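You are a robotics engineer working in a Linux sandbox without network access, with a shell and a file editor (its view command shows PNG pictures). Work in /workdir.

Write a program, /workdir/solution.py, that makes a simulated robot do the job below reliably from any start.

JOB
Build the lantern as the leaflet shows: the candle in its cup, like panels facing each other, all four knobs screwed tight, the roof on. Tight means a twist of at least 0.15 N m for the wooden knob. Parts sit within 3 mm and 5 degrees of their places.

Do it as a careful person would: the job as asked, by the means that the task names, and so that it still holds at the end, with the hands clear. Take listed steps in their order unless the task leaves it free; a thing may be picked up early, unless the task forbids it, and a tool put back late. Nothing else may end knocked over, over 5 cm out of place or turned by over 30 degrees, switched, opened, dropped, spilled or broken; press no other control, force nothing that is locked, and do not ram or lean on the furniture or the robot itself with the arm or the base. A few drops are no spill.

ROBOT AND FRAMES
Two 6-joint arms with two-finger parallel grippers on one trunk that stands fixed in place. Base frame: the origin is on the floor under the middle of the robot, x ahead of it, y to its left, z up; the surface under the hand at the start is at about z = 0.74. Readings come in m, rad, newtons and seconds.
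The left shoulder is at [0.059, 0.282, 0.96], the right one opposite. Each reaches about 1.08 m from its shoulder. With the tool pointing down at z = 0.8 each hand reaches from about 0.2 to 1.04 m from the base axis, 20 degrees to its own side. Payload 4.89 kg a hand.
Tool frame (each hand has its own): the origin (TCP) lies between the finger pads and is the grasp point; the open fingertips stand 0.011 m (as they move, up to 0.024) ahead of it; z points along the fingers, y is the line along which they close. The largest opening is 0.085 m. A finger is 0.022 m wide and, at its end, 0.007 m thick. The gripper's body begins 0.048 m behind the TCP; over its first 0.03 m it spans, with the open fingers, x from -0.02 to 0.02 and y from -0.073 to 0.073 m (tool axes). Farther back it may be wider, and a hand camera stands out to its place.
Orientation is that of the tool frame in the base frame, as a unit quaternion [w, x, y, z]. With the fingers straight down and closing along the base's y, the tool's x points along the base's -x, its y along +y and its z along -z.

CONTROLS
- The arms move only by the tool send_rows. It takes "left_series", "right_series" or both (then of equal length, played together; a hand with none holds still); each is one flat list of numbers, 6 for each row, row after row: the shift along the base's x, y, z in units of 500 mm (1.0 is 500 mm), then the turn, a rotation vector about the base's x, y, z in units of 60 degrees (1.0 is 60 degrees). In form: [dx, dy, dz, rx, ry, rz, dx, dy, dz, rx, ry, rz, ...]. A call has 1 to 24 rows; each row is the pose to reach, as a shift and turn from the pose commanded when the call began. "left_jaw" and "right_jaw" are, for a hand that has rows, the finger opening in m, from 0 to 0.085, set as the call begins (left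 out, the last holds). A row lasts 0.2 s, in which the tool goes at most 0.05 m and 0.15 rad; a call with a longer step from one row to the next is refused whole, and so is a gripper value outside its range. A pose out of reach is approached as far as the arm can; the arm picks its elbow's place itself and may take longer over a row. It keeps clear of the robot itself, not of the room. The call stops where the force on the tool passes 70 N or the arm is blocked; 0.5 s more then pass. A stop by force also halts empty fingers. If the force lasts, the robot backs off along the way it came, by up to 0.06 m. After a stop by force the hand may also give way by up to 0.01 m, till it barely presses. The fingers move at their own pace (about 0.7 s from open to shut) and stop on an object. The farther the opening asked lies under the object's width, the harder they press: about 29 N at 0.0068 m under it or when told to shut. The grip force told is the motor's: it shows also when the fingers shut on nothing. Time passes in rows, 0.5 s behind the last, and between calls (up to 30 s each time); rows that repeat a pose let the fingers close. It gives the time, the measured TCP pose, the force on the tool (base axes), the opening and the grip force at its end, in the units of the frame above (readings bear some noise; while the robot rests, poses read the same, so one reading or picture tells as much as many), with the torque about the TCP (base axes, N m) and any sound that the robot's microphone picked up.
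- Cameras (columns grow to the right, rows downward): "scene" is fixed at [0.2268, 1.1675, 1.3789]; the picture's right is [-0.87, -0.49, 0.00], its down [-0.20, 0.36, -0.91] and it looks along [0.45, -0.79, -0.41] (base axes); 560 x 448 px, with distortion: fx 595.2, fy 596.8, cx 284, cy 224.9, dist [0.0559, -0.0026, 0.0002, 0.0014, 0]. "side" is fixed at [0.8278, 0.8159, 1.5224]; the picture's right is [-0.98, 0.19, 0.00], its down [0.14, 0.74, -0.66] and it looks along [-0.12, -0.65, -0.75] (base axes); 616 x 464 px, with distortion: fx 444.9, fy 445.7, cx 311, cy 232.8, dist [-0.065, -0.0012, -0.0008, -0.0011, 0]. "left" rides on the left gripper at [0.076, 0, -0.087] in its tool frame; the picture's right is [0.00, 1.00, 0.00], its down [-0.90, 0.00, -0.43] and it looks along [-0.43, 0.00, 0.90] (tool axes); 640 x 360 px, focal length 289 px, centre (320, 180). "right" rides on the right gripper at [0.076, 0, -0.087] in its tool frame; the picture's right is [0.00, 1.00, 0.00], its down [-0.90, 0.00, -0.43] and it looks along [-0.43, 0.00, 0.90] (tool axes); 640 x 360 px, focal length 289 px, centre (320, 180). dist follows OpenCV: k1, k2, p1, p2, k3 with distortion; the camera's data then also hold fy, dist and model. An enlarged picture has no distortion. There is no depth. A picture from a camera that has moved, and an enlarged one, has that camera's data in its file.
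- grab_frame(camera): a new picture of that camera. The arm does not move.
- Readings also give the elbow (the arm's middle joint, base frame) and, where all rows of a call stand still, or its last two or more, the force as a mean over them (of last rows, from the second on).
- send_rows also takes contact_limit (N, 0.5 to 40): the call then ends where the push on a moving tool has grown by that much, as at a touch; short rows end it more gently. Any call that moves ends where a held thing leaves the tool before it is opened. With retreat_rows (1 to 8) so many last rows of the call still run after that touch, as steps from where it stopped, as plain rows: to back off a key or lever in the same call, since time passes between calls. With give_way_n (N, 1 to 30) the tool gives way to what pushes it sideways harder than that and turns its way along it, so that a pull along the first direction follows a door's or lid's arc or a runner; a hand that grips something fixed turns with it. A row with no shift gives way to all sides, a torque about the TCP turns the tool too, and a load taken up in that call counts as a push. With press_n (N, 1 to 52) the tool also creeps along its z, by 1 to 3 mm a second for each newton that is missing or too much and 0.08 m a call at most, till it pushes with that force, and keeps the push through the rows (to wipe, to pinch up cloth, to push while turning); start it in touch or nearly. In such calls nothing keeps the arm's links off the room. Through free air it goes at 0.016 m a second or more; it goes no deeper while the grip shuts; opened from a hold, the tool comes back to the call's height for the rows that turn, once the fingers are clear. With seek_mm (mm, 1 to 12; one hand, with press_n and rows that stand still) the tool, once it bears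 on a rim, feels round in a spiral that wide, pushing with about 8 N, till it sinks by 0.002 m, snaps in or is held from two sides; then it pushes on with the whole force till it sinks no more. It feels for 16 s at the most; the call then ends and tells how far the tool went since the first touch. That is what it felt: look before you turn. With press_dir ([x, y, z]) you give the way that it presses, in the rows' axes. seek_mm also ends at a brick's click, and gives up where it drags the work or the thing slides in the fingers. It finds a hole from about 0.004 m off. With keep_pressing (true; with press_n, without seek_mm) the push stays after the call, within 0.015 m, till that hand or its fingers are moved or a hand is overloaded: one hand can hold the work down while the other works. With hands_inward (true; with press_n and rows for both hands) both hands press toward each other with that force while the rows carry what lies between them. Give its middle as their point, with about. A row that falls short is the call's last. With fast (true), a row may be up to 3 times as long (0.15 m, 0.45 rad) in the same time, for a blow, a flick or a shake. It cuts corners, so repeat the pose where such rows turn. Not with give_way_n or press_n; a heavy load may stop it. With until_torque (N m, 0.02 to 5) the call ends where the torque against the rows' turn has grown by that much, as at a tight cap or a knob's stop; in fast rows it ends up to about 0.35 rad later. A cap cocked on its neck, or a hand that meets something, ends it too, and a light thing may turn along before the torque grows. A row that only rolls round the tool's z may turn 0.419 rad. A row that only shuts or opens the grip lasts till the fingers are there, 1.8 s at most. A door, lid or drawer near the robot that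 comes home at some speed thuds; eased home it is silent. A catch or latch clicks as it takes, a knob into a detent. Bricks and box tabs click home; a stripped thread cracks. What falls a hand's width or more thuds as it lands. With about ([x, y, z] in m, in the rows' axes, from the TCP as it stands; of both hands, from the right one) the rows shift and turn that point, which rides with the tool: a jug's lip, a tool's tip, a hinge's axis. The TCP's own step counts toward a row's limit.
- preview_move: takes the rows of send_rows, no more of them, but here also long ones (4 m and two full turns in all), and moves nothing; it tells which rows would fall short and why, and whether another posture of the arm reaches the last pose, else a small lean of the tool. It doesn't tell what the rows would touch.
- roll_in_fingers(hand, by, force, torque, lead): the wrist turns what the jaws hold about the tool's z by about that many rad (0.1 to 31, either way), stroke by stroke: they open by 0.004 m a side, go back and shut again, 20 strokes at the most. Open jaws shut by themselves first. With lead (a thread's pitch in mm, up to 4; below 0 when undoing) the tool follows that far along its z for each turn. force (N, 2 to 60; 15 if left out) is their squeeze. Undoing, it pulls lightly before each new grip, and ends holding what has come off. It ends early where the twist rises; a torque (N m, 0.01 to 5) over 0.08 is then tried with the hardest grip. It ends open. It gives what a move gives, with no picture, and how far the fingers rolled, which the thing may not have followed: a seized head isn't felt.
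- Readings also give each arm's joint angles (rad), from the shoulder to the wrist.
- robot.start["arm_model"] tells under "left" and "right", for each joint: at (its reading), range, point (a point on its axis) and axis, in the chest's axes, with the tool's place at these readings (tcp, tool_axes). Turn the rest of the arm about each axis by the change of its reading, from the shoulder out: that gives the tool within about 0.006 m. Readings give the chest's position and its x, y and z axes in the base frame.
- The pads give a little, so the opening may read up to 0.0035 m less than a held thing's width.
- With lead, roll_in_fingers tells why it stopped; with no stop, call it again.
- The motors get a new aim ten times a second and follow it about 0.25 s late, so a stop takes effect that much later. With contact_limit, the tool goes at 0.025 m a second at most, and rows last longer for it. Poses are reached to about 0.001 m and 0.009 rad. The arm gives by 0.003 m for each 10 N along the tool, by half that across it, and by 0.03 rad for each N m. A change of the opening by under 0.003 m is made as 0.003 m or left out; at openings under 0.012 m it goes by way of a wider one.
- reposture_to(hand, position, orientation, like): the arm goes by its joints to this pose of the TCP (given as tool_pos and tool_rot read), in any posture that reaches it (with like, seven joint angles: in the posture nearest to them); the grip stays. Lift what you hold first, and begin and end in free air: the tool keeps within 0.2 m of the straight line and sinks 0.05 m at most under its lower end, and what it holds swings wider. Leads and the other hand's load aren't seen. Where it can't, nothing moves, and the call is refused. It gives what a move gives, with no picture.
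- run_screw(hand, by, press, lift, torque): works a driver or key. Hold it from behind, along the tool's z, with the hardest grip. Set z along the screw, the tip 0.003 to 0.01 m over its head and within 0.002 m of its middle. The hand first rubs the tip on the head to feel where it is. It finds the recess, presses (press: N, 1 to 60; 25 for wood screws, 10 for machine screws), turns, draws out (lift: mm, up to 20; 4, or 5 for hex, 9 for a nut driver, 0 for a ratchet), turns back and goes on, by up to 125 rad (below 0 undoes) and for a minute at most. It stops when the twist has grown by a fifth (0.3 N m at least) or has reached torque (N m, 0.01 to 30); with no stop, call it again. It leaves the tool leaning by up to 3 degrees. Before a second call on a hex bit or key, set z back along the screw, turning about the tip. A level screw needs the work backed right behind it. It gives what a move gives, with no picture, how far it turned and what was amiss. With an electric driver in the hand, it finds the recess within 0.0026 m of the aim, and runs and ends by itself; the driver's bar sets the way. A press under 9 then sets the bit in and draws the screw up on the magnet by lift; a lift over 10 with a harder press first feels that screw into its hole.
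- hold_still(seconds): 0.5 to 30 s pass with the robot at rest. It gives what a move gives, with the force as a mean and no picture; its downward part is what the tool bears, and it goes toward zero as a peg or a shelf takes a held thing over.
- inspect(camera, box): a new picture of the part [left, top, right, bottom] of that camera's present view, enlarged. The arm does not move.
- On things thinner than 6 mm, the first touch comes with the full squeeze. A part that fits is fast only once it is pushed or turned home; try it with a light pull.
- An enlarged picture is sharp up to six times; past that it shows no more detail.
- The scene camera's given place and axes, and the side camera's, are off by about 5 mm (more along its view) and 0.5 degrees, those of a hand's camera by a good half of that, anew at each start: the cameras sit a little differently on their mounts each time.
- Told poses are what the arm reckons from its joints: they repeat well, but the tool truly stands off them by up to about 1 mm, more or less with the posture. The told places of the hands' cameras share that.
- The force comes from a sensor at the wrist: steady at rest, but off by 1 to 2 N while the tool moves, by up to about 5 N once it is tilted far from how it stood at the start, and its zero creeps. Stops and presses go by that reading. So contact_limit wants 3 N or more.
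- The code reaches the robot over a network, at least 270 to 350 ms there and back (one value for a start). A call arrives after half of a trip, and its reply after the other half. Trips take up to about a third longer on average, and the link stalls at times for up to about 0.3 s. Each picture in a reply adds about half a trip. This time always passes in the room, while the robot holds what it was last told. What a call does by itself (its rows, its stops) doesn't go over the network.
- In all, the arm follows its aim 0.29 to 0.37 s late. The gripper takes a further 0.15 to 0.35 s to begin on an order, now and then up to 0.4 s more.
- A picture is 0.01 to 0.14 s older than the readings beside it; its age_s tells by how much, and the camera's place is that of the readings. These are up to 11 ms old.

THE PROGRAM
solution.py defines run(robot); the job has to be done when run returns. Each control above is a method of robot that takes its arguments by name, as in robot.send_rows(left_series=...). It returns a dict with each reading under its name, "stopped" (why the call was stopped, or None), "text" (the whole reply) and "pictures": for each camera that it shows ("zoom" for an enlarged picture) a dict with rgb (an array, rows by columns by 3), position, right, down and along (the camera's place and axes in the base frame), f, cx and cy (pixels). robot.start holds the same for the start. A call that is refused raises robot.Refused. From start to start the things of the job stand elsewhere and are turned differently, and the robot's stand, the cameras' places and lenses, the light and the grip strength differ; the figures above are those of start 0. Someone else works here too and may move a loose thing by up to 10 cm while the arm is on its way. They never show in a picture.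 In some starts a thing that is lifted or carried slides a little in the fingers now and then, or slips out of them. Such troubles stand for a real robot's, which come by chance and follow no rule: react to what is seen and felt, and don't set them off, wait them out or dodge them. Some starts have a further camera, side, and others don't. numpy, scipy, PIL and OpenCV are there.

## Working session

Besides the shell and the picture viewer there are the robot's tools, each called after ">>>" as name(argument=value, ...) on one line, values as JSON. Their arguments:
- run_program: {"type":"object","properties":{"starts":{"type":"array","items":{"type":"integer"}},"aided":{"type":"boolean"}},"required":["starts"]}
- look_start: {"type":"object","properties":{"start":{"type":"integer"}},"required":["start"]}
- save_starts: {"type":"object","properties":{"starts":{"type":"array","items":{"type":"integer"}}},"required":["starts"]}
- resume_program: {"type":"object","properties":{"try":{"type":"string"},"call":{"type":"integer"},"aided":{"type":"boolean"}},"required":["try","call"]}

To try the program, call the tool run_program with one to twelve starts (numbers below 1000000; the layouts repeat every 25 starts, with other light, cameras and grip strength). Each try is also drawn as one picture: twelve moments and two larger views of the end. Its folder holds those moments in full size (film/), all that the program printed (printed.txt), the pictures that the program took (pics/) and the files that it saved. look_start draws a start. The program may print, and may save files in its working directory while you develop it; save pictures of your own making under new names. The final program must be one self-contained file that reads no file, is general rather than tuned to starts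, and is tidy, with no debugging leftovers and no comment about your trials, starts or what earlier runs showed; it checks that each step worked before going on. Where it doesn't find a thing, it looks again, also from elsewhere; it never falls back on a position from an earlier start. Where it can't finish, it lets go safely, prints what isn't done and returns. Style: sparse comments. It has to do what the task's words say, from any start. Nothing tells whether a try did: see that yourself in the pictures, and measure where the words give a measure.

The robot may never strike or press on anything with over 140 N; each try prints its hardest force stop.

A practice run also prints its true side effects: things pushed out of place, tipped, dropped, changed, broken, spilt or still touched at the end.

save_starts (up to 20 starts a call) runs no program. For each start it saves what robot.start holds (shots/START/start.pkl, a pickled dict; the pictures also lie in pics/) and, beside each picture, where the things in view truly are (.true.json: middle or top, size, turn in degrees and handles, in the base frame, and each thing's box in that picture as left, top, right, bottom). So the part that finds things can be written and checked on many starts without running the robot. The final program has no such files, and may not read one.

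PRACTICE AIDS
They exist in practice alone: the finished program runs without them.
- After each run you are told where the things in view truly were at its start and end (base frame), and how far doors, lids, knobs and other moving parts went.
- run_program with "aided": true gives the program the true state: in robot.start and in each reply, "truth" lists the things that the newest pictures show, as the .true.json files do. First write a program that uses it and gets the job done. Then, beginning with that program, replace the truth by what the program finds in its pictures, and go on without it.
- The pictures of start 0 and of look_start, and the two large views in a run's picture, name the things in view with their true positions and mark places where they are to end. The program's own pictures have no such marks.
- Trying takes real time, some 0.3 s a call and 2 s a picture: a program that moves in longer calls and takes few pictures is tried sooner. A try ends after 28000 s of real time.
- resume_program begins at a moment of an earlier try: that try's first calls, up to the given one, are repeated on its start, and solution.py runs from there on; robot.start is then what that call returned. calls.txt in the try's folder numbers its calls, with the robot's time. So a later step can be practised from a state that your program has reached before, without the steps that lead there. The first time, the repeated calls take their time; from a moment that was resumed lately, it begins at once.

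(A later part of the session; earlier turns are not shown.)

```bash
cd /workdir && cat src/e_arm.py src/f_plan.py
```

```text
# ---------------------------------------------------------------- the arms

SHOULDER = np.array([0.06, 0.42, 0.96])
UPPER_ARM, FOREARM, SIDESTEP, WRIST, TOOL = 0.425, 0.392, 0.134, 0.1, 0.2418
DOWN = rot_y(np.pi)
ROW_UNITS = np.array([0.5] * 3 + [60 * DEG] * 3)
WIDE_OPEN = 0.085


class Trouble(Exception):
    """Things are not as they were thought to be."""


def dot(a, b):
    return (a * b).sum(-1)


class Arm:
    """The geometry of one arm, with the elbow up."""

    def __init__(self, name):
        self.name = name
        self.side = 1 if name == "left" else -1
        self.mirror = np.array([1, self.side, 1])
        self.shoulder = SHOULDER * self.mirror

    def joints(self, T):
        x, z, position = (T[..., :3, k] * self.mirror for k in (0, 2, 3))
        wrist = position - TOOL * z - SHOULDER
        swing = np.arctan2(wrist[..., 1], wrist[..., 0]) + np.arcsin(SIDESTEP / norm(wrist[..., :2]).clip(SIDESTEP))
        ahead = np.stack([np.cos(swing), np.sin(swing), 0 * swing], -1)
        across = np.cross(UP, ahead)
        link = np.cross(z, across)
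        link /= norm(link).clip(1e-9)[..., None]
        out, up = dot(wrist - WRIST * link, ahead), (wrist - WRIST * link)[..., 2]
        elbow = np.arccos(((out ** 2 + up ** 2 - UPPER_ARM ** 2 - FOREARM ** 2) / (2 * UPPER_ARM * FOREARM)).clip(-1, 1))
        lift = np.arctan2(out, up) - np.arctan2(FOREARM * np.sin(elbow), UPPER_ARM + FOREARM * np.cos(elbow))
        return np.stack([swing, lift, elbow, np.arctan2(-link[..., 2], dot(link, ahead)),
                         np.arccos(-dot(z, across).clip(-1, 1)),
                         np.arctan2(-dot(x, np.cross(link, z)), -dot(x, link))], -1)

    def forward(self, joints):
        """The tool's pose, and points along the forearm and wrist."""
        swing, lift, elbow, pitch, bend, roll = joints
        ahead = np.array([np.cos(swing), np.sin(swing), 0])
        across = np.cross(UP, ahead)
        link = np.cos(pitch) * ahead - np.sin(pitch) * UP
        z = np.sin(bend) * np.cross(across, link) - np.cos(bend) * across
        x = -np.cos(roll) * link - np.sin(roll) * np.cross(link, z)
        steps = [SHOULDER + UPPER_ARM * (np.sin(lift) * ahead + np.cos(lift) * UP)]
        steps += [FOREARM / 8 * (np.sin(lift + elbow) * ahead + np.cos(lift + elbow) * UP)] * 8
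        steps += [-SIDESTEP / 3 * across] * 3 + [WRIST / 2 * link] * 2
        points = np.cumsum(steps, axis=0) * self.mirror
        x, z = x * self.mirror, z * self.mirror
        T = np.eye(4)
        T[:3] = np.c_[x, np.cross(z, x), z, points[-1] + TOOL * z]
        return T, points

    def strain(self, T):
        """0 where a pose is easy, about 1 at the end of a joint's range, infinite beyond."""
        _, _, elbow, _, bend, roll = np.moveaxis(self.joints(T), -1, 0)
        strain = ((35 - elbow / DEG).clip(0) / 24) ** 2 + ((np.abs(roll) - 2.0).clip(0) / 1.2) ** 2
        return np.where((elbow > 10 * DEG) & (np.abs(roll) < 2.97) & (np.sin(bend) > 0.35), strain, np.inf)

    def pulled_in(self, T):
        """The pose, drawn toward the shoulder as far as it takes to reach it."""
        inward = (self.shoulder - T[:3, 3]) * [1, 1, 0]
        options = np.array([shift(*(k * 4 * MM * inward / norm(inward))) @ T for k in range(60)])
        return options[np.argmax(self.joints(options)[:, 2] > 14 * DEG)]

    def sweep(self, A, B):
        """Poses on the way from A (left out) to B, with the joints turning evenly."""
        a, b = self.joints(A), self.joints(B)
        count = int(max(norm(B[:3, 3] - A[:3, 3]) / 0.04, np.abs(b - a).max() / 0.12)) + 1
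        while True:
            poses = [self.forward(a + (b - a) * k / count)[0] for k in range(count + 1)]
            if max(norm(offset(P, Q).reshape(2, 3) / [[0.042], [0.125]]).max() for P, Q in zip(poses, poses[1:])) <= 1:
                return poses[1:]
            count += 1 + count // 8


class Hand(Arm):
    """An arm with its gripper and camera; grip is the held thing's pose in the tool frame."""

    def __init__(self, robot, name):
        super().__init__(name)
        self.robot = robot
        self.mount = MOUNT.copy()
        self.held = self.grip = None
        self.note(robot.start)

    def note(self, reply):
        w, x, y, z = reply[f"{self.name}_tool_rot"]
        self.pose = pose(reply[f"{self.name}_tool_pos"], Rotation.from_quat([x, y, z, w]).as_rotvec())
        self.opening = reply[f"{self.name}_grip_width"]
        self.force = np.array(reply[f"{self.name}_force"])
        self.torque = np.array(reply[f"{self.name}_ft_torque"])
        self.stopped = reply["stopped"]
        if self.held and self.opening < self.held.kind.width - min(5 * MM, 0.7 * self.held.kind.width):
            name, self.held = self.held.kind.name, None
            raise Trouble(f"the {name} is not in the fingers")
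        return reply

    def follow(self, poses, jaw=None, **options):
        """Moves through the poses; tells whether it got to the end without a stop."""
        if jaw is not None:
            options[f"{self.name}_jaw"] = float(np.clip(jaw, 0, WIDE_OPEN))
        for k in range(0, len(poses), 22):
            rows = np.ravel([offset(self.pose, T) / ROW_UNITS for T in poses[k:k + 22]])
            self.note(self.robot.send_rows(**{f"{self.name}_series": rows.tolist()}, **options))
            dbg(self, 'rows', len(poses[k:k + 22]), options, poses[k:k + 22][-1])  # dbg
            if self.stopped:
                return False
        return True

    def move(self, poses, **options):
        if not self.follow(poses, **options):
            raise Trouble(f"the {self.name} hand was stopped ({self.stopped})")

    def settle_at(self, T):
        self.move(line(self.pose, T, 0.01, 0.05) + [T])

    def set_jaw(self, opening):
        self.follow([self.pose], jaw=opening)

    def view(self, picture):
        return View(picture, self.mount, self.opening)

    def look(self):
        view = self.view(self.robot.grab_frame(camera=self.name)["pictures"][self.name])
        self.pose = view.tool
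        return view

    def enlarge(self, box):
        return self.view(self.robot.inspect(camera=self.name, box=[int(v) for v in box])["pictures"]["zoom"])

    def close_up(self, wide, points):
        """An enlarged picture of these points, from where the wide view was just taken."""
        pixels = wide.project(points).clip(0, wide.size)
        middle, half = (pixels.max(0) + pixels.min(0)) / 2, np.ptp(pixels, axis=0) / 2 + 8
        half = wide.size * np.clip((half / wide.size).max(), 1 / 10, 1 / 2)
        middle = middle.clip(half, wide.size - half)
        return self.enlarge([*(middle - half), *(middle + half)])

    def calibrate(self):
        """Finds the camera's true place from its view of the open fingers; tells whether that worked."""
        group = fit_pads([self.enlarge(box) for box in ((50, 205, 290, 340), (350, 205, 590, 340))])
        dbg('calibrate', self.name, group[0][0].quality)  # dbg
        if group[0][0].quality > 0.65:
            calibrate(self.mount, [group])
        return group[0][0].quality > 0.65


# ---------------------------------------------------------------- the table and the ways across it

CRUISE = TABLE + 0.17
ARM_RADIUS = 0.062
LIFT = 0.025


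class Thing:
    """Something on the table. Once built in, seat is its pose in the base's frame."""

    def __init__(self, kind, T):
        self.kind, self.shape, self.pose, self.seat = kind, kind.shape, T, None


Transfer = collections.namedtuple("Transfer", "hand thing grasp opening target hover cost")


def tilt_cost(T):
    """Nothing for a tool that points down; infinite where it leans too far or its jaws don't close level."""
    tilt = np.arccos((-T[..., 2, 2]).clip(-1, 1))
    return np.where((tilt < 54 * DEG) & (np.abs(T[..., 2, 1]) < 0.2), 1.5 * tilt ** 2 + 0.3 * tilt, np.inf)


def rim_points(vertices):
    """Points round the shadow of a convex body on the table."""
    corners = vertices[ConvexHull(vertices[:, :2]).vertices, :2]
    corners = corners[::1 + len(corners) // 13]
    return np.vstack([np.linspace(a, b, 1 + int(norm(b - a) / 0.01), endpoint=False) for a, b in loop(corners)])


class Scene:
    def __init__(self):
        self.things = []
        self.corners = None

    def all(self, *kinds):
        return [thing for thing in self.things if thing.kind in kinds]

    def loose(self, *kinds):
        return [thing for thing in self.all(*kinds) if thing.seat is None]

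    def built(self, *kinds):
        return [thing for thing in self.all(*kinds) if thing.seat is not None]

    @property
    def base(self):
        return self.all(BASE)[0]

    def put(self, thing, T):
        thing.pose = T
        for part in self.things:
            if thing.kind is BASE and part.seat is not None:
                part.pose = T @ part.seat

    def bodies(self, *without):
        return [(thing.shape, thing.pose) for thing in self.things if thing not in without]

    def clearance(self, hand, T, opening, bodies, load=None):
        """The room round the arm at tool pose T, and round its load (a shape and its grip)."""
        shape = gripper(round(max(opening, 0) / MM))
        if lowest(shape, T) < TABLE + 1.2 * MM:
            return -1.0
        points = hand.forward(hand.joints(T))[1]
        points = points[points[:, 2] < TABLE + 0.22 + ARM_RADIUS]
        least = min([0.03, *(points[:, 2] - TABLE - ARM_RADIUS)])
        for body in bodies:
            least = min(least, gap(shape, T, *body))
            if load:
                least = min(least, gap(load[0], T @ load[1], *body))
            if len(points):
                least = min(least, body[0].distance(apply(inv(body[1]), points)).min() - ARM_RADIUS)
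        return least

    def room_along(self, hand, poses, opening, bodies, load=None, needed=0.0):
        if not np.isfinite(hand.strain(np.array(poses))).all():
            return -1.0
        least = 1.0
        for T in poses:
            least = min(least, self.clearance(hand, T, opening, bodies, load))
            if least < needed:
                break
        return least

    def route(self, hand, start, goal, opening, bodies, load=None, tries=40):
        """Poses that lead up, over everything and down to the goal, or None."""
        ends = min(self.clearance(hand, T, opening, bodies, load) for T in (start, goal))
        needed = min(0.012, 0.6 * ends) if ends > 0 else ends - MM
        shapes = [(gripper(round(max(opening, 0) / MM)), np.eye(4))] + [load] * bool(load)
        rises = [max(0, CRUISE - min(lowest(shape, T @ grip) for shape, grip in shapes)) for T in (start, goal)]
        if norm(goal[:3, 3] - start[:3, 3]) < 0.05:
            rises, rises_far = [0, 0], rises
        else:
            rises_far = rises
        dice = np.random.default_rng(0)
        for attempt in range(tries):
            noise = dice.normal(size=(2, 6)) * [0.025, 0.025, 0.01, 0.2, 0.2, 0.2] * (attempt > 3)
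            first, last = (hand.pulled_in(moved(raised(T, rise + 0.025 * (attempt % 4)), twist))
                           for T, rise, twist in zip((start, goal), rises_far if attempt else rises, noise))
            if not np.isfinite(hand.strain(np.array([first, last]))).all():
                continue
            poses = line(start, first) + hand.sweep(first, last) + line(last, goal)
            fine = [T for A, B in zip([start] + poses, poses) for T in line(A, B, 0.013, 0.06)]
            if self.room_along(hand, fine, opening, bodies, load, needed) >= needed:
                return poses
        return None

    def standoff(self, hand, thing, grasp):
        """Where the hand waits over a thing, with the fingers clear of it."""
        T = thing.pose @ grasp
        return hand.pulled_in(raised(T, min(0.075, highest(thing.shape, thing.pose) - T[2, 3] + 0.05)))

    def room_to_take(self, hand, thing, grasp):
        """The least room on the way down to a thing and up with it, and the opening to come with."""
        T, others = thing.pose @ grasp, self.bodies(thing)
        room = self.room_along(hand, [T, raised(T, LIFT)], thing.kind.width, others, needed=MM)
        if room < MM:
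            return room, 0.0
        way = line(self.standoff(hand, thing, grasp), T, 0.012)[::-1]
        options = []
        for spare in (0.016, 0.009):
            opening = thing.kind.width + spare
            own = min(gap(gripper(round(opening / MM)), P, thing.shape, thing.pose) for P in way)
            options.append((min(room, self.room_along(hand, way, opening, others, needed=MM), 3 * own - 4 * MM,
                                0.6 * spare), opening))
        return max(options)

    def room_to_leave(self, hand, thing, grasp, target, hover):
        T = target @ grasp
        way = [T] + line(T, raised(T, hover), 0.015)
        return self.room_along(hand, way, thing.kind.width + 0.008, self.bodies(thing), needed=0.7 * MM)

    def plan(self, hands, thing, targets, hover, upright=False, surcharge=None, patience=400):
        """The best way for one hand to take a thing straight to one of the target poses, or None."""
        kind, options = thing.kind, []
        for hand in hands:
            picks = thing.pose @ kind.grasps
            costs = kind.costs + tilt_cost(picks) + np.maximum(hand.strain(picks), hand.strain(raised(picks, LIFT)))
            costs += 0.03 * np.abs(hand.joints(picks)[:, 5] - hand.joints(hand.pose)[5])
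            costs[(picks[:, 2, :3] @ gripper(round(kind.width / MM)).vertices.T).min(1) + picks[:, 2, 3]
                  < TABLE + 1.2 * MM] = np.inf
            usable = np.flatnonzero(np.isfinite(costs))
            places = np.array(targets)[:, None] @ kind.grasps[usable]
            total = (costs[usable] + tilt_cost(places) + 0.03 * np.abs(hand.joints(places)[..., 5])
                     + np.maximum(hand.strain(places), hand.strain(raised(places, hover))))
            total[upright & (places[..., 2, 2] > -0.999)] = np.inf
            options += [(total[t, g], hand, usable[g], t) for t, g in zip(*np.nonzero(np.isfinite(total)))]
        best = None
        taking = functools.cache(lambda hand, g: self.room_to_take(hand, thing, kind.grasps[g]))
        for cost, hand, g, t in sorted(options, key=lambda option: option[0]):
            if patience < 0 or (best and cost > best.cost - 0.1):
                break
            room, opening = taking(hand, g)
            if room < MM:
                continue
            patience -= 1 + 5 * bool(best)
            grasp, target = kind.grasps[g], targets[t]
            cost += 0.6 * max(0, 1 - room / 0.009)
            if (best and cost > best.cost) or self.room_to_leave(hand, thing, grasp, target, hover) < 0.7 * MM:
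                continue
            patience -= 10
            if self.route(hand, raised(thing.pose @ grasp, LIFT), raised(target @ grasp, hover), kind.width,
                          self.bodies(thing), (thing.shape, inv(grasp)), tries=10):
                best = Transfer(hand, thing, grasp, opening, target, hover, cost)
        return best

    def free_spots(self, thing, hands, keep_out=()):
        """Roomy places on the table within easy reach of one of the hands, the handiest first."""
        size = norm(thing.shape.vertices[:, :2]).max()
        spots = CELLS[::5, ::5].reshape(-1, 3)
        room = np.minimum(spots[:, :2] - self.corners[0], self.corners[1] - spots[:, :2]).min(1) + 0.02
        for shape, T in self.bodies(thing) + list(keep_out):
            room = np.minimum(room, outside(footprint(shape, T), spots) - 0.2 * (highest(shape, T) - TABLE))
        reach = np.min([norm(spots[:, :2] - hand.shoulder[:2]) for hand in hands], axis=0)
        costs = norm(spots - thing.pose[:3, 3]) + 3 * (reach - 0.8).clip(0) + 6 * (size + 0.04 - room).clip(0)
        chosen = []
        for spot in spots[[k for k in np.argsort(costs) if room[k] > size + 0.005 and reach[k] < 0.89]]:
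            if all(norm(spot - other) > 0.05 for other in chosen):
                chosen.append(spot)
        return chosen[:14]

    def stretch(self, hands, states):
        """How hard it is to build on a base at these states (x, y, heading)."""
        angles = states[:, 2:] + np.arange(0.5, 4) * np.pi / 2
        rods = states[:, None, :2] + norm(RODS[0]) * MM * np.dstack([np.cos(angles), np.sin(angles)])
        rack = self.all(RACK)[0].pose[:3, 3]
        near, far = (norm(rods - hand.shoulder[:2]).max(1) for hand in sorted(hands, key=lambda h: norm(h.shoulder - rack)))
        overhang = self.corners[0][0] + 0.02 - rods[..., 0].min(1)
        return sum((excess.clip(0) / 0.015) ** 2 for excess in (near - 0.86, far - 0.875, overhang))

    def plan_base(self, hands):
        """A low way for the base to where both hands can work: hand, grasp, its poses and the things in the way."""
        base = self.base
        things = [t for t in self.things if t.seat is None and t.kind not in (BASE, ARCHED, CROSSED)]
        rims = [np.vstack([rim_points(apply(t.pose, s.vertices)) for s in t.shape.solids]) for t in things]
        points, firsts = np.vstack(rims), np.cumsum([0] + [len(rim) for rim in rims[:-1]])
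        fixed = np.array([t.kind in (RACK, LEAFLET) for t in things])

        def rooms(states):
            x, y = np.moveaxis(points - states[..., None, :2], -1, 0)
            c, s = np.cos(states[..., 2:]), np.sin(states[..., 2:])
            return np.minimum.reduceat(np.maximum(np.abs(c * x + s * y), np.abs(c * y - s * x)), firsts, -1) - 0.08

        here = np.r_[base.pose[:2, 3], heading(base.pose)]
        needed = np.minimum(np.where(fixed, 0.008, 0.013), rooms(here) - MM)
        goals = box(np.arange(0.62, 0.82, 0.01), np.arange(-0.15, 0.15, 0.01), here[2] + np.arange(-54, 55, 9) * DEG)
        goals = goals[self.stretch(hands, goals) < 6]
        room = rooms(goals)
        costs = (self.stretch(hands, goals) + 0.5 * (1 - room / 0.035).clip(0, 1).sum(1) + 99 * (room[:, fixed] < 0.012).any(1)
                 + 2 * norm(goals[:, :2] - here[:2]) + 0.3 * np.abs(goals[:, 2] - here[2]))
        detours = box(*[(0, -0.03, 0.03, -0.07, 0.07)] * 2, (0, -0.3, 0.3))
        ways = []
        for k in np.argsort(costs + (room < needed).sum(1))[:150:2]:
            vias = np.vstack([here + detours, goals[k] + detours])
            states = np.concatenate([np.linspace(here, vias, 12), np.linspace(vias, goals[k], 12)[1:]])
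            hit = (rooms(states) < needed).any(0)
            total = (costs[k] + hit @ np.where(fixed, 99, 1) + 99 * (vias[:, 0] < self.corners[0][0] + 0.06)
                     + norm(np.diff(states, axis=0) * [3, 3, 0.3]).sum(0))
            ways += [(total[v], states[:, v], hit[v]) for v in np.argsort(total)[:3] if total[v] < 99]
        for _, states, hit in sorted(ways, key=lambda way: way[0]):
            poses = np.array([shift(x, y, base.pose[2, 3]) @ rot_z(a) for x, y, a in states])
            blockers = [thing for thing, in_way in zip(things, hit) if in_way]
            carrier = self.base_carrier(hands, poses, self.bodies(base, *blockers))
            if carrier:
                return *carrier, poses, blockers
        return None

    def base_carrier(self, hands, poses, bodies):
        options = []
        for hand in hands:
            tools = poses[:, None] @ BASE.grasps
            costs = (hand.strain(tools) + 3 * tilt_cost(tools)).max(0)
            costs[np.abs(np.diff(hand.joints(tools)[..., 5], axis=0)).max(0) > 1] = np.inf
            options += [(cost, hand, grasp) for cost, grasp in zip(costs, BASE.grasps) if cost < 3]
        for _, hand, grasp in sorted(options, key=lambda option: option[0]):
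            if (self.room_to_take(hand, self.base, grasp)[0] > 3 * MM
                    and self.room_along(hand, list(poses[::2] @ grasp), BASE.width, bodies) > 8 * MM):
                return hand, grasp
        return None
```

```bash
cd /workdir && cat src/g_job.py dev/debug.py dev/mock.py dev/common.py dev/find.py
```

```text
# ---------------------------------------------------------------- the job

PARKING = np.array([0.45, 0.42, 1.1])
LOOKOUTS = ((0.62, 0.40, 0), (0.80, 0.50, -70), (0.80, 0.30, -70), (0.77, 0.10, -70),
            (0.77, 0.05, 70), (0.80, 0.25, 70), (0.82, 0.45, 70))
IN_FINGERS = np.array([0.008, 0.002, 0.002, 0.02, 0.08, 0.02])
IN_PLACE = np.array([0.001, 0.001, 0.0006, 0.002, 0.002, 0.01])
TIGHT = 0.22

POST_FOOT = BOARD - 4
FRAME_FOOT = POST_FOOT + POST_LENGTH
FRAME_TOP = FRAME_FOOT + FRAME_HEIGHT
SIDES = [rot_z(k * np.pi / 2) @ site(0, RODS[0, 1], BOARD) for k in range(4)]
# For each kind: its seats in the base's frame, and how far above a seat (mm) it first meets a rim.
SEATS = {CUP: ([site(z=BOARD - 3)], [3]),
         CANDLE: ([site(z=BOARD)], [15]),
         POST: ([site(x, y, POST_FOOT) for x, y in RODS], [ROD_TOP - POST_FOOT, 4]),
         ARCHED: (SIDES, [FRAME_FOOT - BOARD]),
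         CROSSED: (SIDES, [FRAME_FOOT - BOARD]),
         FRAME: ([site(z=FRAME_FOOT)], [ROD_TOP - FRAME_FOOT]),
         KNOB: ([site(x, y, FRAME_TOP) for x, y in RODS], [ROD_TOP - FRAME_TOP]),
         ROOF: ([site(z=FRAME_TOP - 5)], [5])}


class Builder:
    def __init__(self, robot):
        self.robot = robot
        self.hands = [Hand(robot, name) for name in HANDS]
        self.calibrated = set()
        self.scene = Scene()

    # ------------------------------------------------ getting about

    def park(self, hand):
        goal = shift(*PARKING * hand.mirror) @ DOWN
        if norm(goal[:3, 3] - hand.pose[:3, 3]) > 0.02:
            self.drive(hand, goal)

    def drive(self, hand, goal, jaw=None):
        load = (hand.held.shape, hand.grip) if hand.held else None
        opening = hand.opening if jaw is None else max(jaw, hand.opening)
        poses = self.scene.route(hand, hand.pose, goal, opening, self.scene.bodies(hand.held), load)
        if not poses:
            raise Trouble(f"the {hand.name} hand finds no clear way")
        hand.move(poses, jaw=jaw)

    def travel(self, hand, goal, jaw=None):
        for other in self.hands:
            if other is not hand:
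                self.park(other)
        self.drive(hand, goal, jaw)

    # ------------------------------------------------ looking

    def look_round(self, sway):
        views = []
        for hand in self.hands:
            for x, y, turn in LOOKOUTS:
                self.travel(hand, shift(x - 0.02 * sway, y * hand.side, 1.05)
                            @ rot_z((turn - 25 * sway * np.sign(turn - 1)) * hand.side * DEG) @ DOWN, WIDE_OPEN)
                views.append(hand.look())
                if hand not in self.calibrated and hand.calibrate():
                    self.calibrated.add(hand)
        return views

    def survey(self):
        """Finds the base and everything that is not built in yet."""
        views = []
        for sway in range(3):
            views += self.look_round(sway)
            dbg_save('survey', views)  # dbg
            missing = self.take_stock(Survey(views))
            if not missing:
                return
            print("Not found yet:", ", ".join(missing))

    def take_stock(self, survey):
        scene = self.scene
        scene.corners = survey.corners if scene.corners is None else scene.corners
        built = scene.built(*SEATS)
        scene.things = scene.all(LEAFLET, RACK)
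        missing = []
        for kind in (LEAFLET, BASE, RACK, ARCHED, CROSSED, FRAME, ROOF, CUP, POST, CANDLE, KNOB):
            wanted = kind.count - len(scene.all(kind))
            if wanted and kind is RACK:
                racks = [fit.pose for fit in survey.search(kind, kind.rests, scene.bodies(), 8)]
                if racks:
                    scene.things.append(Thing(kind, max(racks, key=lambda T: sum(
                        score for score, _ in self.panels_in(survey, T)))))
            elif wanted and kind in (ARCHED, CROSSED):
                for rack in scene.all(RACK):
                    scene.things += [panel for score, panel in self.panels_in(survey, rack.pose)
                                     if score > 0.25 and panel.kind is kind][:wanted]
            elif wanted:
                for fit in survey.search(kind, kind.rests, scene.bodies(), 3 + 2 * wanted):
                    dbg('  found', kind.name, fit.pose, round(fit.score, 2))  # dbg
                    if (fit.score > 0.24 and len(scene.all(kind)) < kind.count
                            and all(gap(kind.shape, fit.pose, *body) > -4 * MM for body in scene.bodies())):
                        scene.things.append(Thing(kind, fit.pose))
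            if kind is BASE:
                scene.things += built
                for base in scene.all(BASE):
                    scene.put(base, base.pose)
            if len(scene.all(kind)) < kind.count:
                missing.append(kind.name)
        return missing

    def panels_in(self, survey, rack):
        """For each slot of a rack, the panel that suits it best and its score."""
        found = []
        for slot in SLOTS:
            others = [body for body in self.scene.bodies() if body[0] is not ARCHED.shape and body[0] is not RACK.shape]
            others += [(RACK.shape, rack)] + [(ARCHED.shape, rack @ other) for other in SLOTS if other is not slot]
            views = clear_views(survey.views, (rack @ slot @ site(z=PANEL_HEIGHT))[:3, 3], others)
            if views:
                fit = locate(views, ARCHED.shape, rack @ slot, 3 * MM, 0, others)
                match, kind = max(((colour_match(views, kind, fit.pose, others), kind) for kind in (ARCHED, CROSSED)),
                                  key=lambda pair: pair[0])
                dbg('  slot', kind.name, fit.pose, round(fit.quality, 2), round(match, 2))  # dbg
                found.append((fit.quality * np.sqrt(match), Thing(kind, fit.pose)))
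        return found

    def measure(self, views, thing, reach=6 * MM, swing=4 * DEG):
        """Finds a thing anew near where it was; tells how far it was off."""
        others = self.scene.bodies(thing, *(hand.held for hand in self.hands))
        others += [(hand.held.shape, hand.pose @ hand.grip) for hand in self.hands if hand.held]
        fit = locate(views, thing.shape, thing.pose, reach, swing * (thing.shape.period > 0), others)
        match = colour_match(views, thing.kind, fit.pose, others)
        change = offset(thing.pose, fit.pose)
        dbg('  measure', thing.kind.name, fit.pose, change, 'q %.2f c %.2f n %d' % (fit.quality, match, fit.count))  # dbg
        dbg_draw('measure', views, [(thing.shape, fit.pose)], others)  # dbg
        if fit.quality < 0.3 or fit.count < 25:
            raise Trouble(f"the {thing.kind.name} is not where it was")
        self.scene.put(thing, fit.pose)
        return norm(change[:3]) + norm(change[3:]) * max(0.04, thing.shape.radius)

    def measure_grip(self, hand, view):
        """Finds how the held thing sits in the fingers."""
        thing, views = hand.held, [view.in_tool()]
        fit = Fit(views, thing.shape, hand.grip, IN_FINGERS, reach=1.5 * MM)
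        swung = [rot_y(angle * DEG) @ hand.grip for angle in range(-20, 21, 2)]
        slid = best_guess(views, thing.shape, swung, grid(14 * MM, MM, (1, 0, 0), (0, 0, 1)), MM, [])[0]
        slid = Fit(views, thing.shape, slid, IN_FINGERS, reach=1.5 * MM)
        if slid.quality > 1.15 * fit.quality:
            fit = slid
        dbg('  grip', thing.kind.name, offset(hand.grip, fit.pose), 'q %.2f %.2f n %d' % (fit.quality, slid.quality, fit.count))  # dbg
        dbg_draw('grip', views, [(thing.shape, fit.pose)], [])  # dbg
        if fit.quality > 0.25:
            hand.grip = fit.pose

    # ------------------------------------------------ taking and setting down

    def close_in(self, hand, thing, grasp, opening):
        """Goes over a thing and looks at it; tells whether it lies as was thought."""
        self.travel(hand, self.scene.standoff(hand, thing, grasp), opening)
        swing = thing.shape.period / 2 if thing.kind is KNOB else 4 * DEG
        return self.measure([hand.look()], thing, swing=swing) < 4 * MM

    def take(self, hand, thing, grasp, lift=LIFT):
        goal = thing.pose @ grasp
        hand.move(line(hand.pose, goal, 0.01), contact_limit=6)
        hand.set_jaw(0)
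        dbg('  width', hand.opening)  # dbg
        if abs(hand.opening - thing.kind.width + MM) > 3.5 * MM:
            raise Trouble(f"the fingers did not get the {thing.kind.name}")
        hand.held, hand.grip = thing, inv(hand.pose) @ thing.pose
        centred = inv(grasp)
        hand.grip = moved(hand.grip, offset(hand.grip, centred) * [0, 1, 0, 1, 0, 1])
        hand.move(line(hand.pose, raised(hand.pose, lift), 0.008))

    def release(self, hand, rise):
        thing = hand.held
        self.scene.put(thing, hand.pose @ hand.grip)
        hand.held = None
        hand.set_jaw(thing.kind.width + 0.009)
        hand.move(line(hand.pose, hand.pulled_in(raised(hand.pose, rise)), 0.02))

    def feel_down(self, hand, goal, step=MM):
        """Lowers gently toward goal; tells how far short of it something bears the load."""
        before = hand.force[2]
        hand.follow(line(hand.pose, goal, step), contact_limit=5)
        push = hand.force[2] - before
        short = hand.pose[2, 3] - goal[2, 3] + max(push, 0) * 0.0001
        dbg('  feel', round(push, 1), round(short / MM, 2))  # dbg
        return short if hand.stopped or push > 3 else 0.0

    def set_down(self, hand, target):
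        """Puts the held thing on the table."""
        self.travel(hand, hand.pulled_in(raised(target @ inv(hand.grip), 0.03)))
        self.measure_grip(hand, hand.look())
        goal = target @ inv(hand.grip)
        hand.move(line(hand.pose, raised(goal, 4 * MM), 0.01), contact_limit=6)
        self.feel_down(hand, raised(goal, -3 * MM))
        self.release(hand, 0.05)
        self.scene.put(hand.held or self.last, target)

    def carry(self, thing, planner):
        """Picks a thing up by the planner's choice, planning anew if a close look shows it lying otherwise."""
        for _ in range(4):
            plan = planner()
            if not plan:
                raise Trouble(f"no way is clear to move the {thing.kind.name}")
            dbg('plan', thing.kind.name, plan.hand.name, thing.pose @ plan.grasp, '->', plan.target @ plan.grasp, round(plan.cost, 2))  # dbg
            if self.close_in(plan.hand, thing, plan.grasp, plan.opening):
                self.take(plan.hand, thing, plan.grasp)
                self.last = thing
                return plan
        raise Trouble(f"the {thing.kind.name} is not seen clearly")

    def plan_aside(self, thing, keep_out=(), then=None):
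        """A transfer to a free place on the table, from which the next transfer can be planned."""
        scene, start = self.scene, thing.pose
        for spot in scene.free_spots(thing, self.hands, keep_out):
            targets = [shift(*spot) @ rot_z(heading(start) + turn * DEG) for turn in range(0, 360, 15)]
            plan = scene.plan(self.hands, thing, targets, 0.03, patience=100)
            if plan and then:
                thing.pose = plan.target
                plan = then() and plan
                thing.pose = start
            if plan:
                return plan
        return None

    # ------------------------------------------------ the base

    def position_base(self):
        """Draws the base to where both hands can work on it, clearing its way first."""
        scene = self.scene
        for _ in range(12):
            base = scene.base
            stretch = scene.stretch(self.hands, np.array([[*base.pose[:2, 3], heading(base.pose)]]))[0]
            if stretch < 1:
                return
            way = scene.plan_base(self.hands)
            if not way:
                return
            hand, grasp, poses, blockers = way
            dbg('base', round(stretch, 2), hand.name, base.pose @ grasp, poses[0], poses[11], poses[-1], [b.kind.name for b in blockers])  # dbg
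            if scene.stretch(self.hands, np.array([[*poses[-1, :2, 3], heading(poses[-1])]]))[0] > stretch - 0.8:
                return
            if blockers:
                keep_out = [(base.shape, T) for T in poses[::2]]
                plan = self.carry(blockers[0], lambda: self.plan_aside(blockers[0], keep_out))
                self.set_down(plan.hand, plan.target)
            elif self.close_in(hand, base, grasp, 0.022):
                self.take(hand, base, grasp, 0.014)
                hand.move([raised(T @ grasp, 0.014) for T in poses[1:]])
                hand.move(line(hand.pose, raised(poses[-1] @ grasp, 0.0005), 0.002))
                self.release(hand, 0.07)
                scene.put(base, poses[-1])
                self.measure([hand.look()], base, 0.03, 20 * DEG)

    # ------------------------------------------------ building in

    def open_seats(self, kind):
        seats = SEATS[kind][0]
        rivals = self.scene.built(*((ARCHED, CROSSED) if seats is SIDES else (kind,)))
        seats = [S for S in seats if all(norm(S[:2, 3] - other.seat[:2, 3]) > 0.02 for other in rivals)]
        if seats is not None and kind in (ARCHED, CROSSED):
            for twin in self.scene.built(kind):
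                seats = [S for S in seats if norm(S[:2, 3] + twin.seat[:2, 3]) < 0.02]
        return [S @ turn for S in seats for turn in kind.turns]

    def hover(self, kind):
        return (SEATS[kind][1][0] + 24) * MM

    def plan_building(self, thing):
        targets = [self.scene.base.pose @ seat for seat in self.open_seats(thing.kind)]
        return self.scene.plan(self.hands, thing, targets, self.hover(thing.kind), upright=thing.kind is KNOB)

    def build_in(self, kind):
        """Takes one more part of this kind to its seat, by way of the table where one move won't do."""
        scene = self.scene
        loose = sorted(scene.loose(kind), key=lambda t: min(norm(t.pose[:2, 3] - h.shoulder[:2]) for h in self.hands))
        if not loose:
            raise Trouble(f"no {kind.name} is found")
        thing = loose[0]
        plan = self.carry(thing, lambda: self.plan_building(thing)
                          or self.plan_aside(thing, then=lambda: self.plan_building(thing)))
        if plan.target[2, 3] < TABLE + 0.01:
            self.set_down(plan.hand, plan.target)
        else:
            self.insert(plan.hand, inv(scene.base.pose) @ plan.target)

    def aim(self, hand, seat):
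        """Looks at the held part and its seat together; gives the tool's pose for the part to sit there."""
        scene, thing = self.scene, hand.held
        hand.settle_at(hand.pose)
        wide = hand.look()
        rim = raised(scene.base.pose @ seat, SEATS[thing.kind][1][0] * MM)
        foot = thing.shape.vertices * [1, 1, 0]
        near = hand.close_up(wide, np.vstack([apply(rim, foot), apply(hand.pose @ hand.grip, thing.shape.vertices)]))
        self.measure_grip(hand, near)
        self.measure([wide], scene.base, 5 * MM, 2 * DEG)
        held = [(thing.shape, hand.pose @ hand.grip)]
        fit = Fit([near], BASE.shape, scene.base.pose, IN_PLACE, scene.bodies(thing, scene.base) + held, MM)
        dbg('  near', offset(scene.base.pose, fit.pose), 'q %.2f n %d' % (fit.quality, fit.count))  # dbg
        dbg_draw('near', [near], [(BASE.shape, fit.pose)], scene.bodies(thing, scene.base) + held)  # dbg
        if fit.quality > 0.3:
            scene.put(scene.base, fit.pose)
        target = scene.base.pose @ seat
        return target @ inv(hand.grip)

    def insert(self, hand, seat):
        scene, thing = self.scene, hand.held
        kind, hover = thing.kind, self.hover(thing.kind)
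        self.travel(hand, raised(scene.base.pose @ seat @ inv(hand.grip), hover))
        goal = self.aim(hand, seat)
        for rim in np.array(SEATS[kind][1]) * MM:
            above = raised(goal, rim + 3 * MM)
            hand.move(line(hand.pose, above, 0.01) + [above], contact_limit=8)
            hand.settle_at(above)
            short = self.feel_down(hand, raised(goal, max(rim - 5 * MM, -2 * MM)))
            if kind is KNOB:
                return self.screw(hand, seat)
            if short > 2 * MM and hand.pose[2, 3] > goal[2, 3] + 1.5 * MM:
                raise Trouble(f"the {kind.name} does not go in")
        if hand.pose[2, 3] > goal[2, 3] + 2 * MM:
            hand.move(line(hand.pose, raised(goal, 2 * MM), 0.01), contact_limit=8)
            self.feel_down(hand, raised(goal, -2 * MM))
        self.release(hand, 0.05)
        thing.seat = seat
        scene.put(scene.base, scene.base.pose)

    def screw(self, hand, seat):
        thing, hand.held = hand.held, None
        for _ in range(3):
            reply = self.robot.roll_in_fingers(hand=hand.name, by=31, force=15, torque=TIGHT, lead=1.0)
            hand.note(reply)
            dbg(hand, 'roll', reply['text'][:400], reply['text'][-400:])  # dbg
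        thing.seat = seat
        self.scene.put(self.scene.base, self.scene.base.pose)
        hand.move(line(hand.pose, raised(hand.pose, 0.05), 0.02), jaw=0.036)

    def build(self):
        self.survey()
        self.position_base()
        for kind in SEATS:
            while len(self.scene.built(kind)) < kind.count:
                self.build_in(kind)
        for hand in self.hands:
            self.park(hand)


def run(robot):
    dbg_run(Builder(robot))  # dbg


# ---- development only
import os, pickle, time, traceback
_D = {'n': 0, 'robot': None, 'draw': True}
def _fmt(a):
    if isinstance(a, Hand):
        return f"{a.name[0].upper()} {_fmt(a.pose)} w{a.opening*1000:.1f} F{a.force.round(1).tolist()} T{a.torque.round(2).tolist()}" + (f" STOP[{a.stopped}]" if a.stopped else "")
    if isinstance(a, np.ndarray) and a.shape == (4, 4):
        tilt = lean(a) / DEG
        return "(%.1f %.1f %.1f|%.1f t%.1f)" % (*a[:3, 3] * 1000, heading(a) / DEG, min(tilt, 180 - tilt) if tilt > 125 else tilt)
    if isinstance(a, np.ndarray) and a.shape == (6,):
        return "<%.2f %.2f %.2f|%.2f %.2f %.2f>" % (*a[:3] * 1000, *a[3:] / DEG)
    return str(a)
def dbg(*a):
    with open('log.txt', 'a') as f: print(f"#{_D['n']}", *map(_fmt, a), file=f)
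def dbg_save(name, views):
    pass
def dbg_draw(name, views, items, others):
    if not _D['draw']: return
    v = views[0]; im = v.rgb.copy()
    for sh, T in items:
        P, _ = visible_outline(v, sh, T, others)
        for p in v.project(apply(T, P)): cv2.circle(im, tuple(np.round(p * 16).astype(int)), 10, (255, 0, 0), -1, cv2.LINE_AA, 4)
    cv2.imwrite(f"d{_D['n']:04d}_{name}.jpg", im[:, :, ::-1])
class _Spy:
    def __init__(s, r): s.r = r; s.start = r.start; s.Refused = r.Refused; s.b = None
    def __getattr__(s, k):
        def call(**kw):
            _D['n'] += 1
            r = getattr(s.r, k)(**kw)
            extra = [l for l in r['text'].split('\n') if not l.startswith(('left', 'right', 'chest', 'clock'))]
            if extra and k not in ('grab_frame', 'inspect'): dbg('TEXT', extra)
            return r
        return call
def dbg_state(b):
    st = dict(things=[(t.kind.name, t.pose, t.seat) for t in b.scene.things], corners=b.scene.corners, mounts=[h.mount for h in b.hands], n=_D['n'])
    pickle.dump(st, open(f"state{_D['n']:04d}.pkl", 'wb'))
def dbg_restore(b, st):
    kinds = {k.name: k for k in (LEAFLET, RACK, BASE, *SEATS)}
    for name, T, seat in st['things']:
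        b.scene.things.append(Thing(kinds[name], np.array(T))); b.scene.things[-1].seat = None if seat is None else np.array(seat)
    b.scene.corners = np.array(st['corners']); _D['n'] = st['n']
    for h, m in zip(b.hands, st['mounts']): h.mount[:] = m; b.calibrated.add(h)
    first = b.survey
    def skip(): b.survey = first
    b.survey = skip
def dbg_run(b):
    b.robot = _Spy(b.robot)
    for h in b.hands: h.robot = b.robot
    if RESUME: dbg_restore(b, RESUME)
    inner = b.build_in
    def build_in(kind):
        dbg_state(b); dbg('=====', kind.name, 'cpu %.0f' % time.process_time()); inner(kind)
    b.build_in = build_in
    try:
        b.build()
    except Exception:
        dbg(traceback.format_exc()); print(traceback.format_exc().splitlines()[-1])
"""kinematic mock: plans the whole job on the saved layouts"""
exec(open('/workdir/dev/common.py').read()); exec(open('/workdir/dev/debug.py').read()); _D['draw']=False
NAMES={'lantern base':BASE,'top frame':FRAME,'lantern roof':ROOF,'candle cup':CUP,'corner post':POST,'flameless candle':CANDLE,'wooden knob':KNOB,'arched panel':ARCHED,'crossed panel':CROSSED}
class Robot:
    Refused=KeyError
    def __init__(s,st): s.start=st
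def follow(self,poses,jaw=None,**o):
    for T in poses:
        d=offset(self.pose,T); assert norm(d[:3])<0.05 and norm(d[3:])<0.15,d
        assert self.joints(T)[2]>2*DEG,('reach',_fmt(T))
        self.pose=T; _D['rows']=_D.get('rows',0)+1
    if jaw is not None: self.opening=max(jaw,_D['w'] if jaw==0 else 0)
    return True
Hand.follow=follow; Hand.look=lambda s:None
Builder.measure=lambda s,v,t,*a,**k:(_D.update(w=t.kind.width),0)[1]
Builder.measure_grip=lambda *a:None
Builder.aim=lambda s,h,seat:s.scene.base.pose@seat@inv(h.grip)
Builder.survey=lambda s:None
def screw(s,h,seat):
    t,h.held=h.held,None; t.seat=seat; s.scene.put(s.scene.base,s.scene.base.pose); h.move(line(h.pose,raised(h.pose,0.03)))
Builder.screw=screw
def layout(s):
    th={}
    for f in sorted(glob.glob(f'/workdir/shots/{s}/pics/*.true.json')):
        for t in json.load(open(f))['things']: th[(t['name'],tuple(t['centre']))]=t
    b=Builder(Robot(pickle.load(open(f'/workdir/shots/{s}/start.pkl','rb'))))
    for t in th.values(): b.scene.things.append(Thing(NAMES[t['name']],at(*t['centre'][:2],t['yaw'],t['foot_top_z'][0])))
    P=np.array([t.pose[:3,3] for t in b.scene.all(ARCHED,CROSSED)]); x,y=P[:,0].min()+0.063,P[0,1]
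    b.scene.things+=[Thing(RACK,at(x,y,0)),Thing(LEAFLET,at(x+0.31,y-0.2,0))]
    b.scene.corners=np.array([x-0.228,y-0.815]),np.array([x+0.47,y+0.385])
    return b
if __name__=='__main__':
    verbose='-v' in sys.argv
    for s in [int(a) for a in sys.argv[1:] if a!='-v']:
        b=layout(s); KNOB.count=len(b.scene.all(KNOB)); log=[]; _D['rows']=0
        def dbg(*a):
            if a[0] in ('plan','base'):
                log.append(a)
                if verbose: print(*map(_fmt,a),round(time.time()-t0))
        t0=time.time(); res='ok'
        try: b.build()
        except (Trouble,AssertionError) as e:
            res='FAIL '+str(e)
            if verbose: traceback.print_exc()
        pl=[a for a in log if a[0]=='plan']; bs=[a for a in log if a[0]=='base']; B=b.scene.base.pose
        print(s,res,'cpu',round(time.time()-t0),'rows',_D['rows'],'base',_fmt(B),'str %.1f'%b.scene.stretch(b.hands,np.array([[*B[:2,3],heading(B)]]))[0],'blk',bs[0][-1] if bs else '-','staged',[a[1] for a in pl if a[5][2,3]<0.865 and a[1] not in('cup','candle','post') or a[5][2,3]<0.775],'maxcost',max([a[-1] for a in pl]+[0]),flush=True)
import glob,json,pickle,time,sys
def dbg(*a): pass
dbg_draw=dbg_save=dbg
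for _f in sorted(glob.glob('/workdir/src/*.py')): exec(compile(open(_f).read(),_f,'exec'))
np.set_printoptions(precision=2,suppress=True,linewidth=170)
def loadpic(f):
    c=json.load(open(f.replace('.png','.json'))); c['rgb']=cv2.imread(f)[:,:,::-1].copy(); return c
def at(x,y,yaw,z=0.74): return pose((x,y,z),(0,0,yaw*DEG))
def draw(v,items,im=None):
    im=v.rgb.copy() if im is None else im
    for sh,T in items:
        P,_=visible_outline(v,sh,T,[])
        for p in v.project(apply(T,P)): cv2.circle(im,tuple(np.round(p*16).astype(int)),10,(255,0,0),-1,cv2.LINE_AA,4)
    return im
def sheet(ims,out,cols=3,scale=1):
    ims=[cv2.resize(i,(640,360)) if i.shape[:2]!=(360,640) else i for i in ims]
    while len(ims)%cols: ims.append(ims[0]*0)
    W=np.vstack([np.hstack(ims[i:i+cols]) for i in range(0,len(ims),cols)])[:,:,::-1]
    cv2.imwrite(out,cv2.resize(W,None,fx=scale,fy=scale,interpolation=cv2.INTER_AREA))
t0=__import__('time').time()
exec(open('/workdir/dev/common.py').read()); print('load',time.time()-t0,[len(k.grasps) for k in (BASE,CUP,POST,ARCHED,FRAME,KNOB,ROOF)])
M=pickle.load(open('dev/mounts.pkl','rb')); ims=[]
K=[('leaflet',LEAFLET),('lantern base',BASE),('rack',RACK),('top frame',FRAME),('lantern roof',ROOF),('candle cup',CUP),('corner post',POST),('flameless candle',CANDLE),('wooden knob',KNOB)]
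for s in map(int,sys.argv[1:]):
    d,tr=pickle.load(open(f'runs/006_start{s}/data.pkl','rb'))
    sv=Survey([View(p,M[s,h],w) for t,h,p,w in d if t=='survey']); print(s,sv.corners)
    others=[]
    for name,k in K:
        t0=time.time(); n=k.count
        fits=sv.search(k,k.rests[:1],others,3+2*n); got=[]
        out=''
        for f in fits:
            if any(norm(f.pose[:3,3]-g.pose[:3,3])<0.02 for g in got): continue
            e=min([norm(f.pose[:2,3]-t['centre'][:2]) for t in tr if t['name']==name]+[0.999])
            out+=f' [{f.score:.2f} q{f.quality:.2f} e{e*1000:.0f}]'; got.append(f)
        for f in got[:n]:
            others.append((k.shape,f.pose))
            if name=='rack': others+=[(ARCHED.shape,f.pose@S) for S in SLOTS]
        print(f'  {name:17s} {time.time()-t0:.1f}s',out)
```

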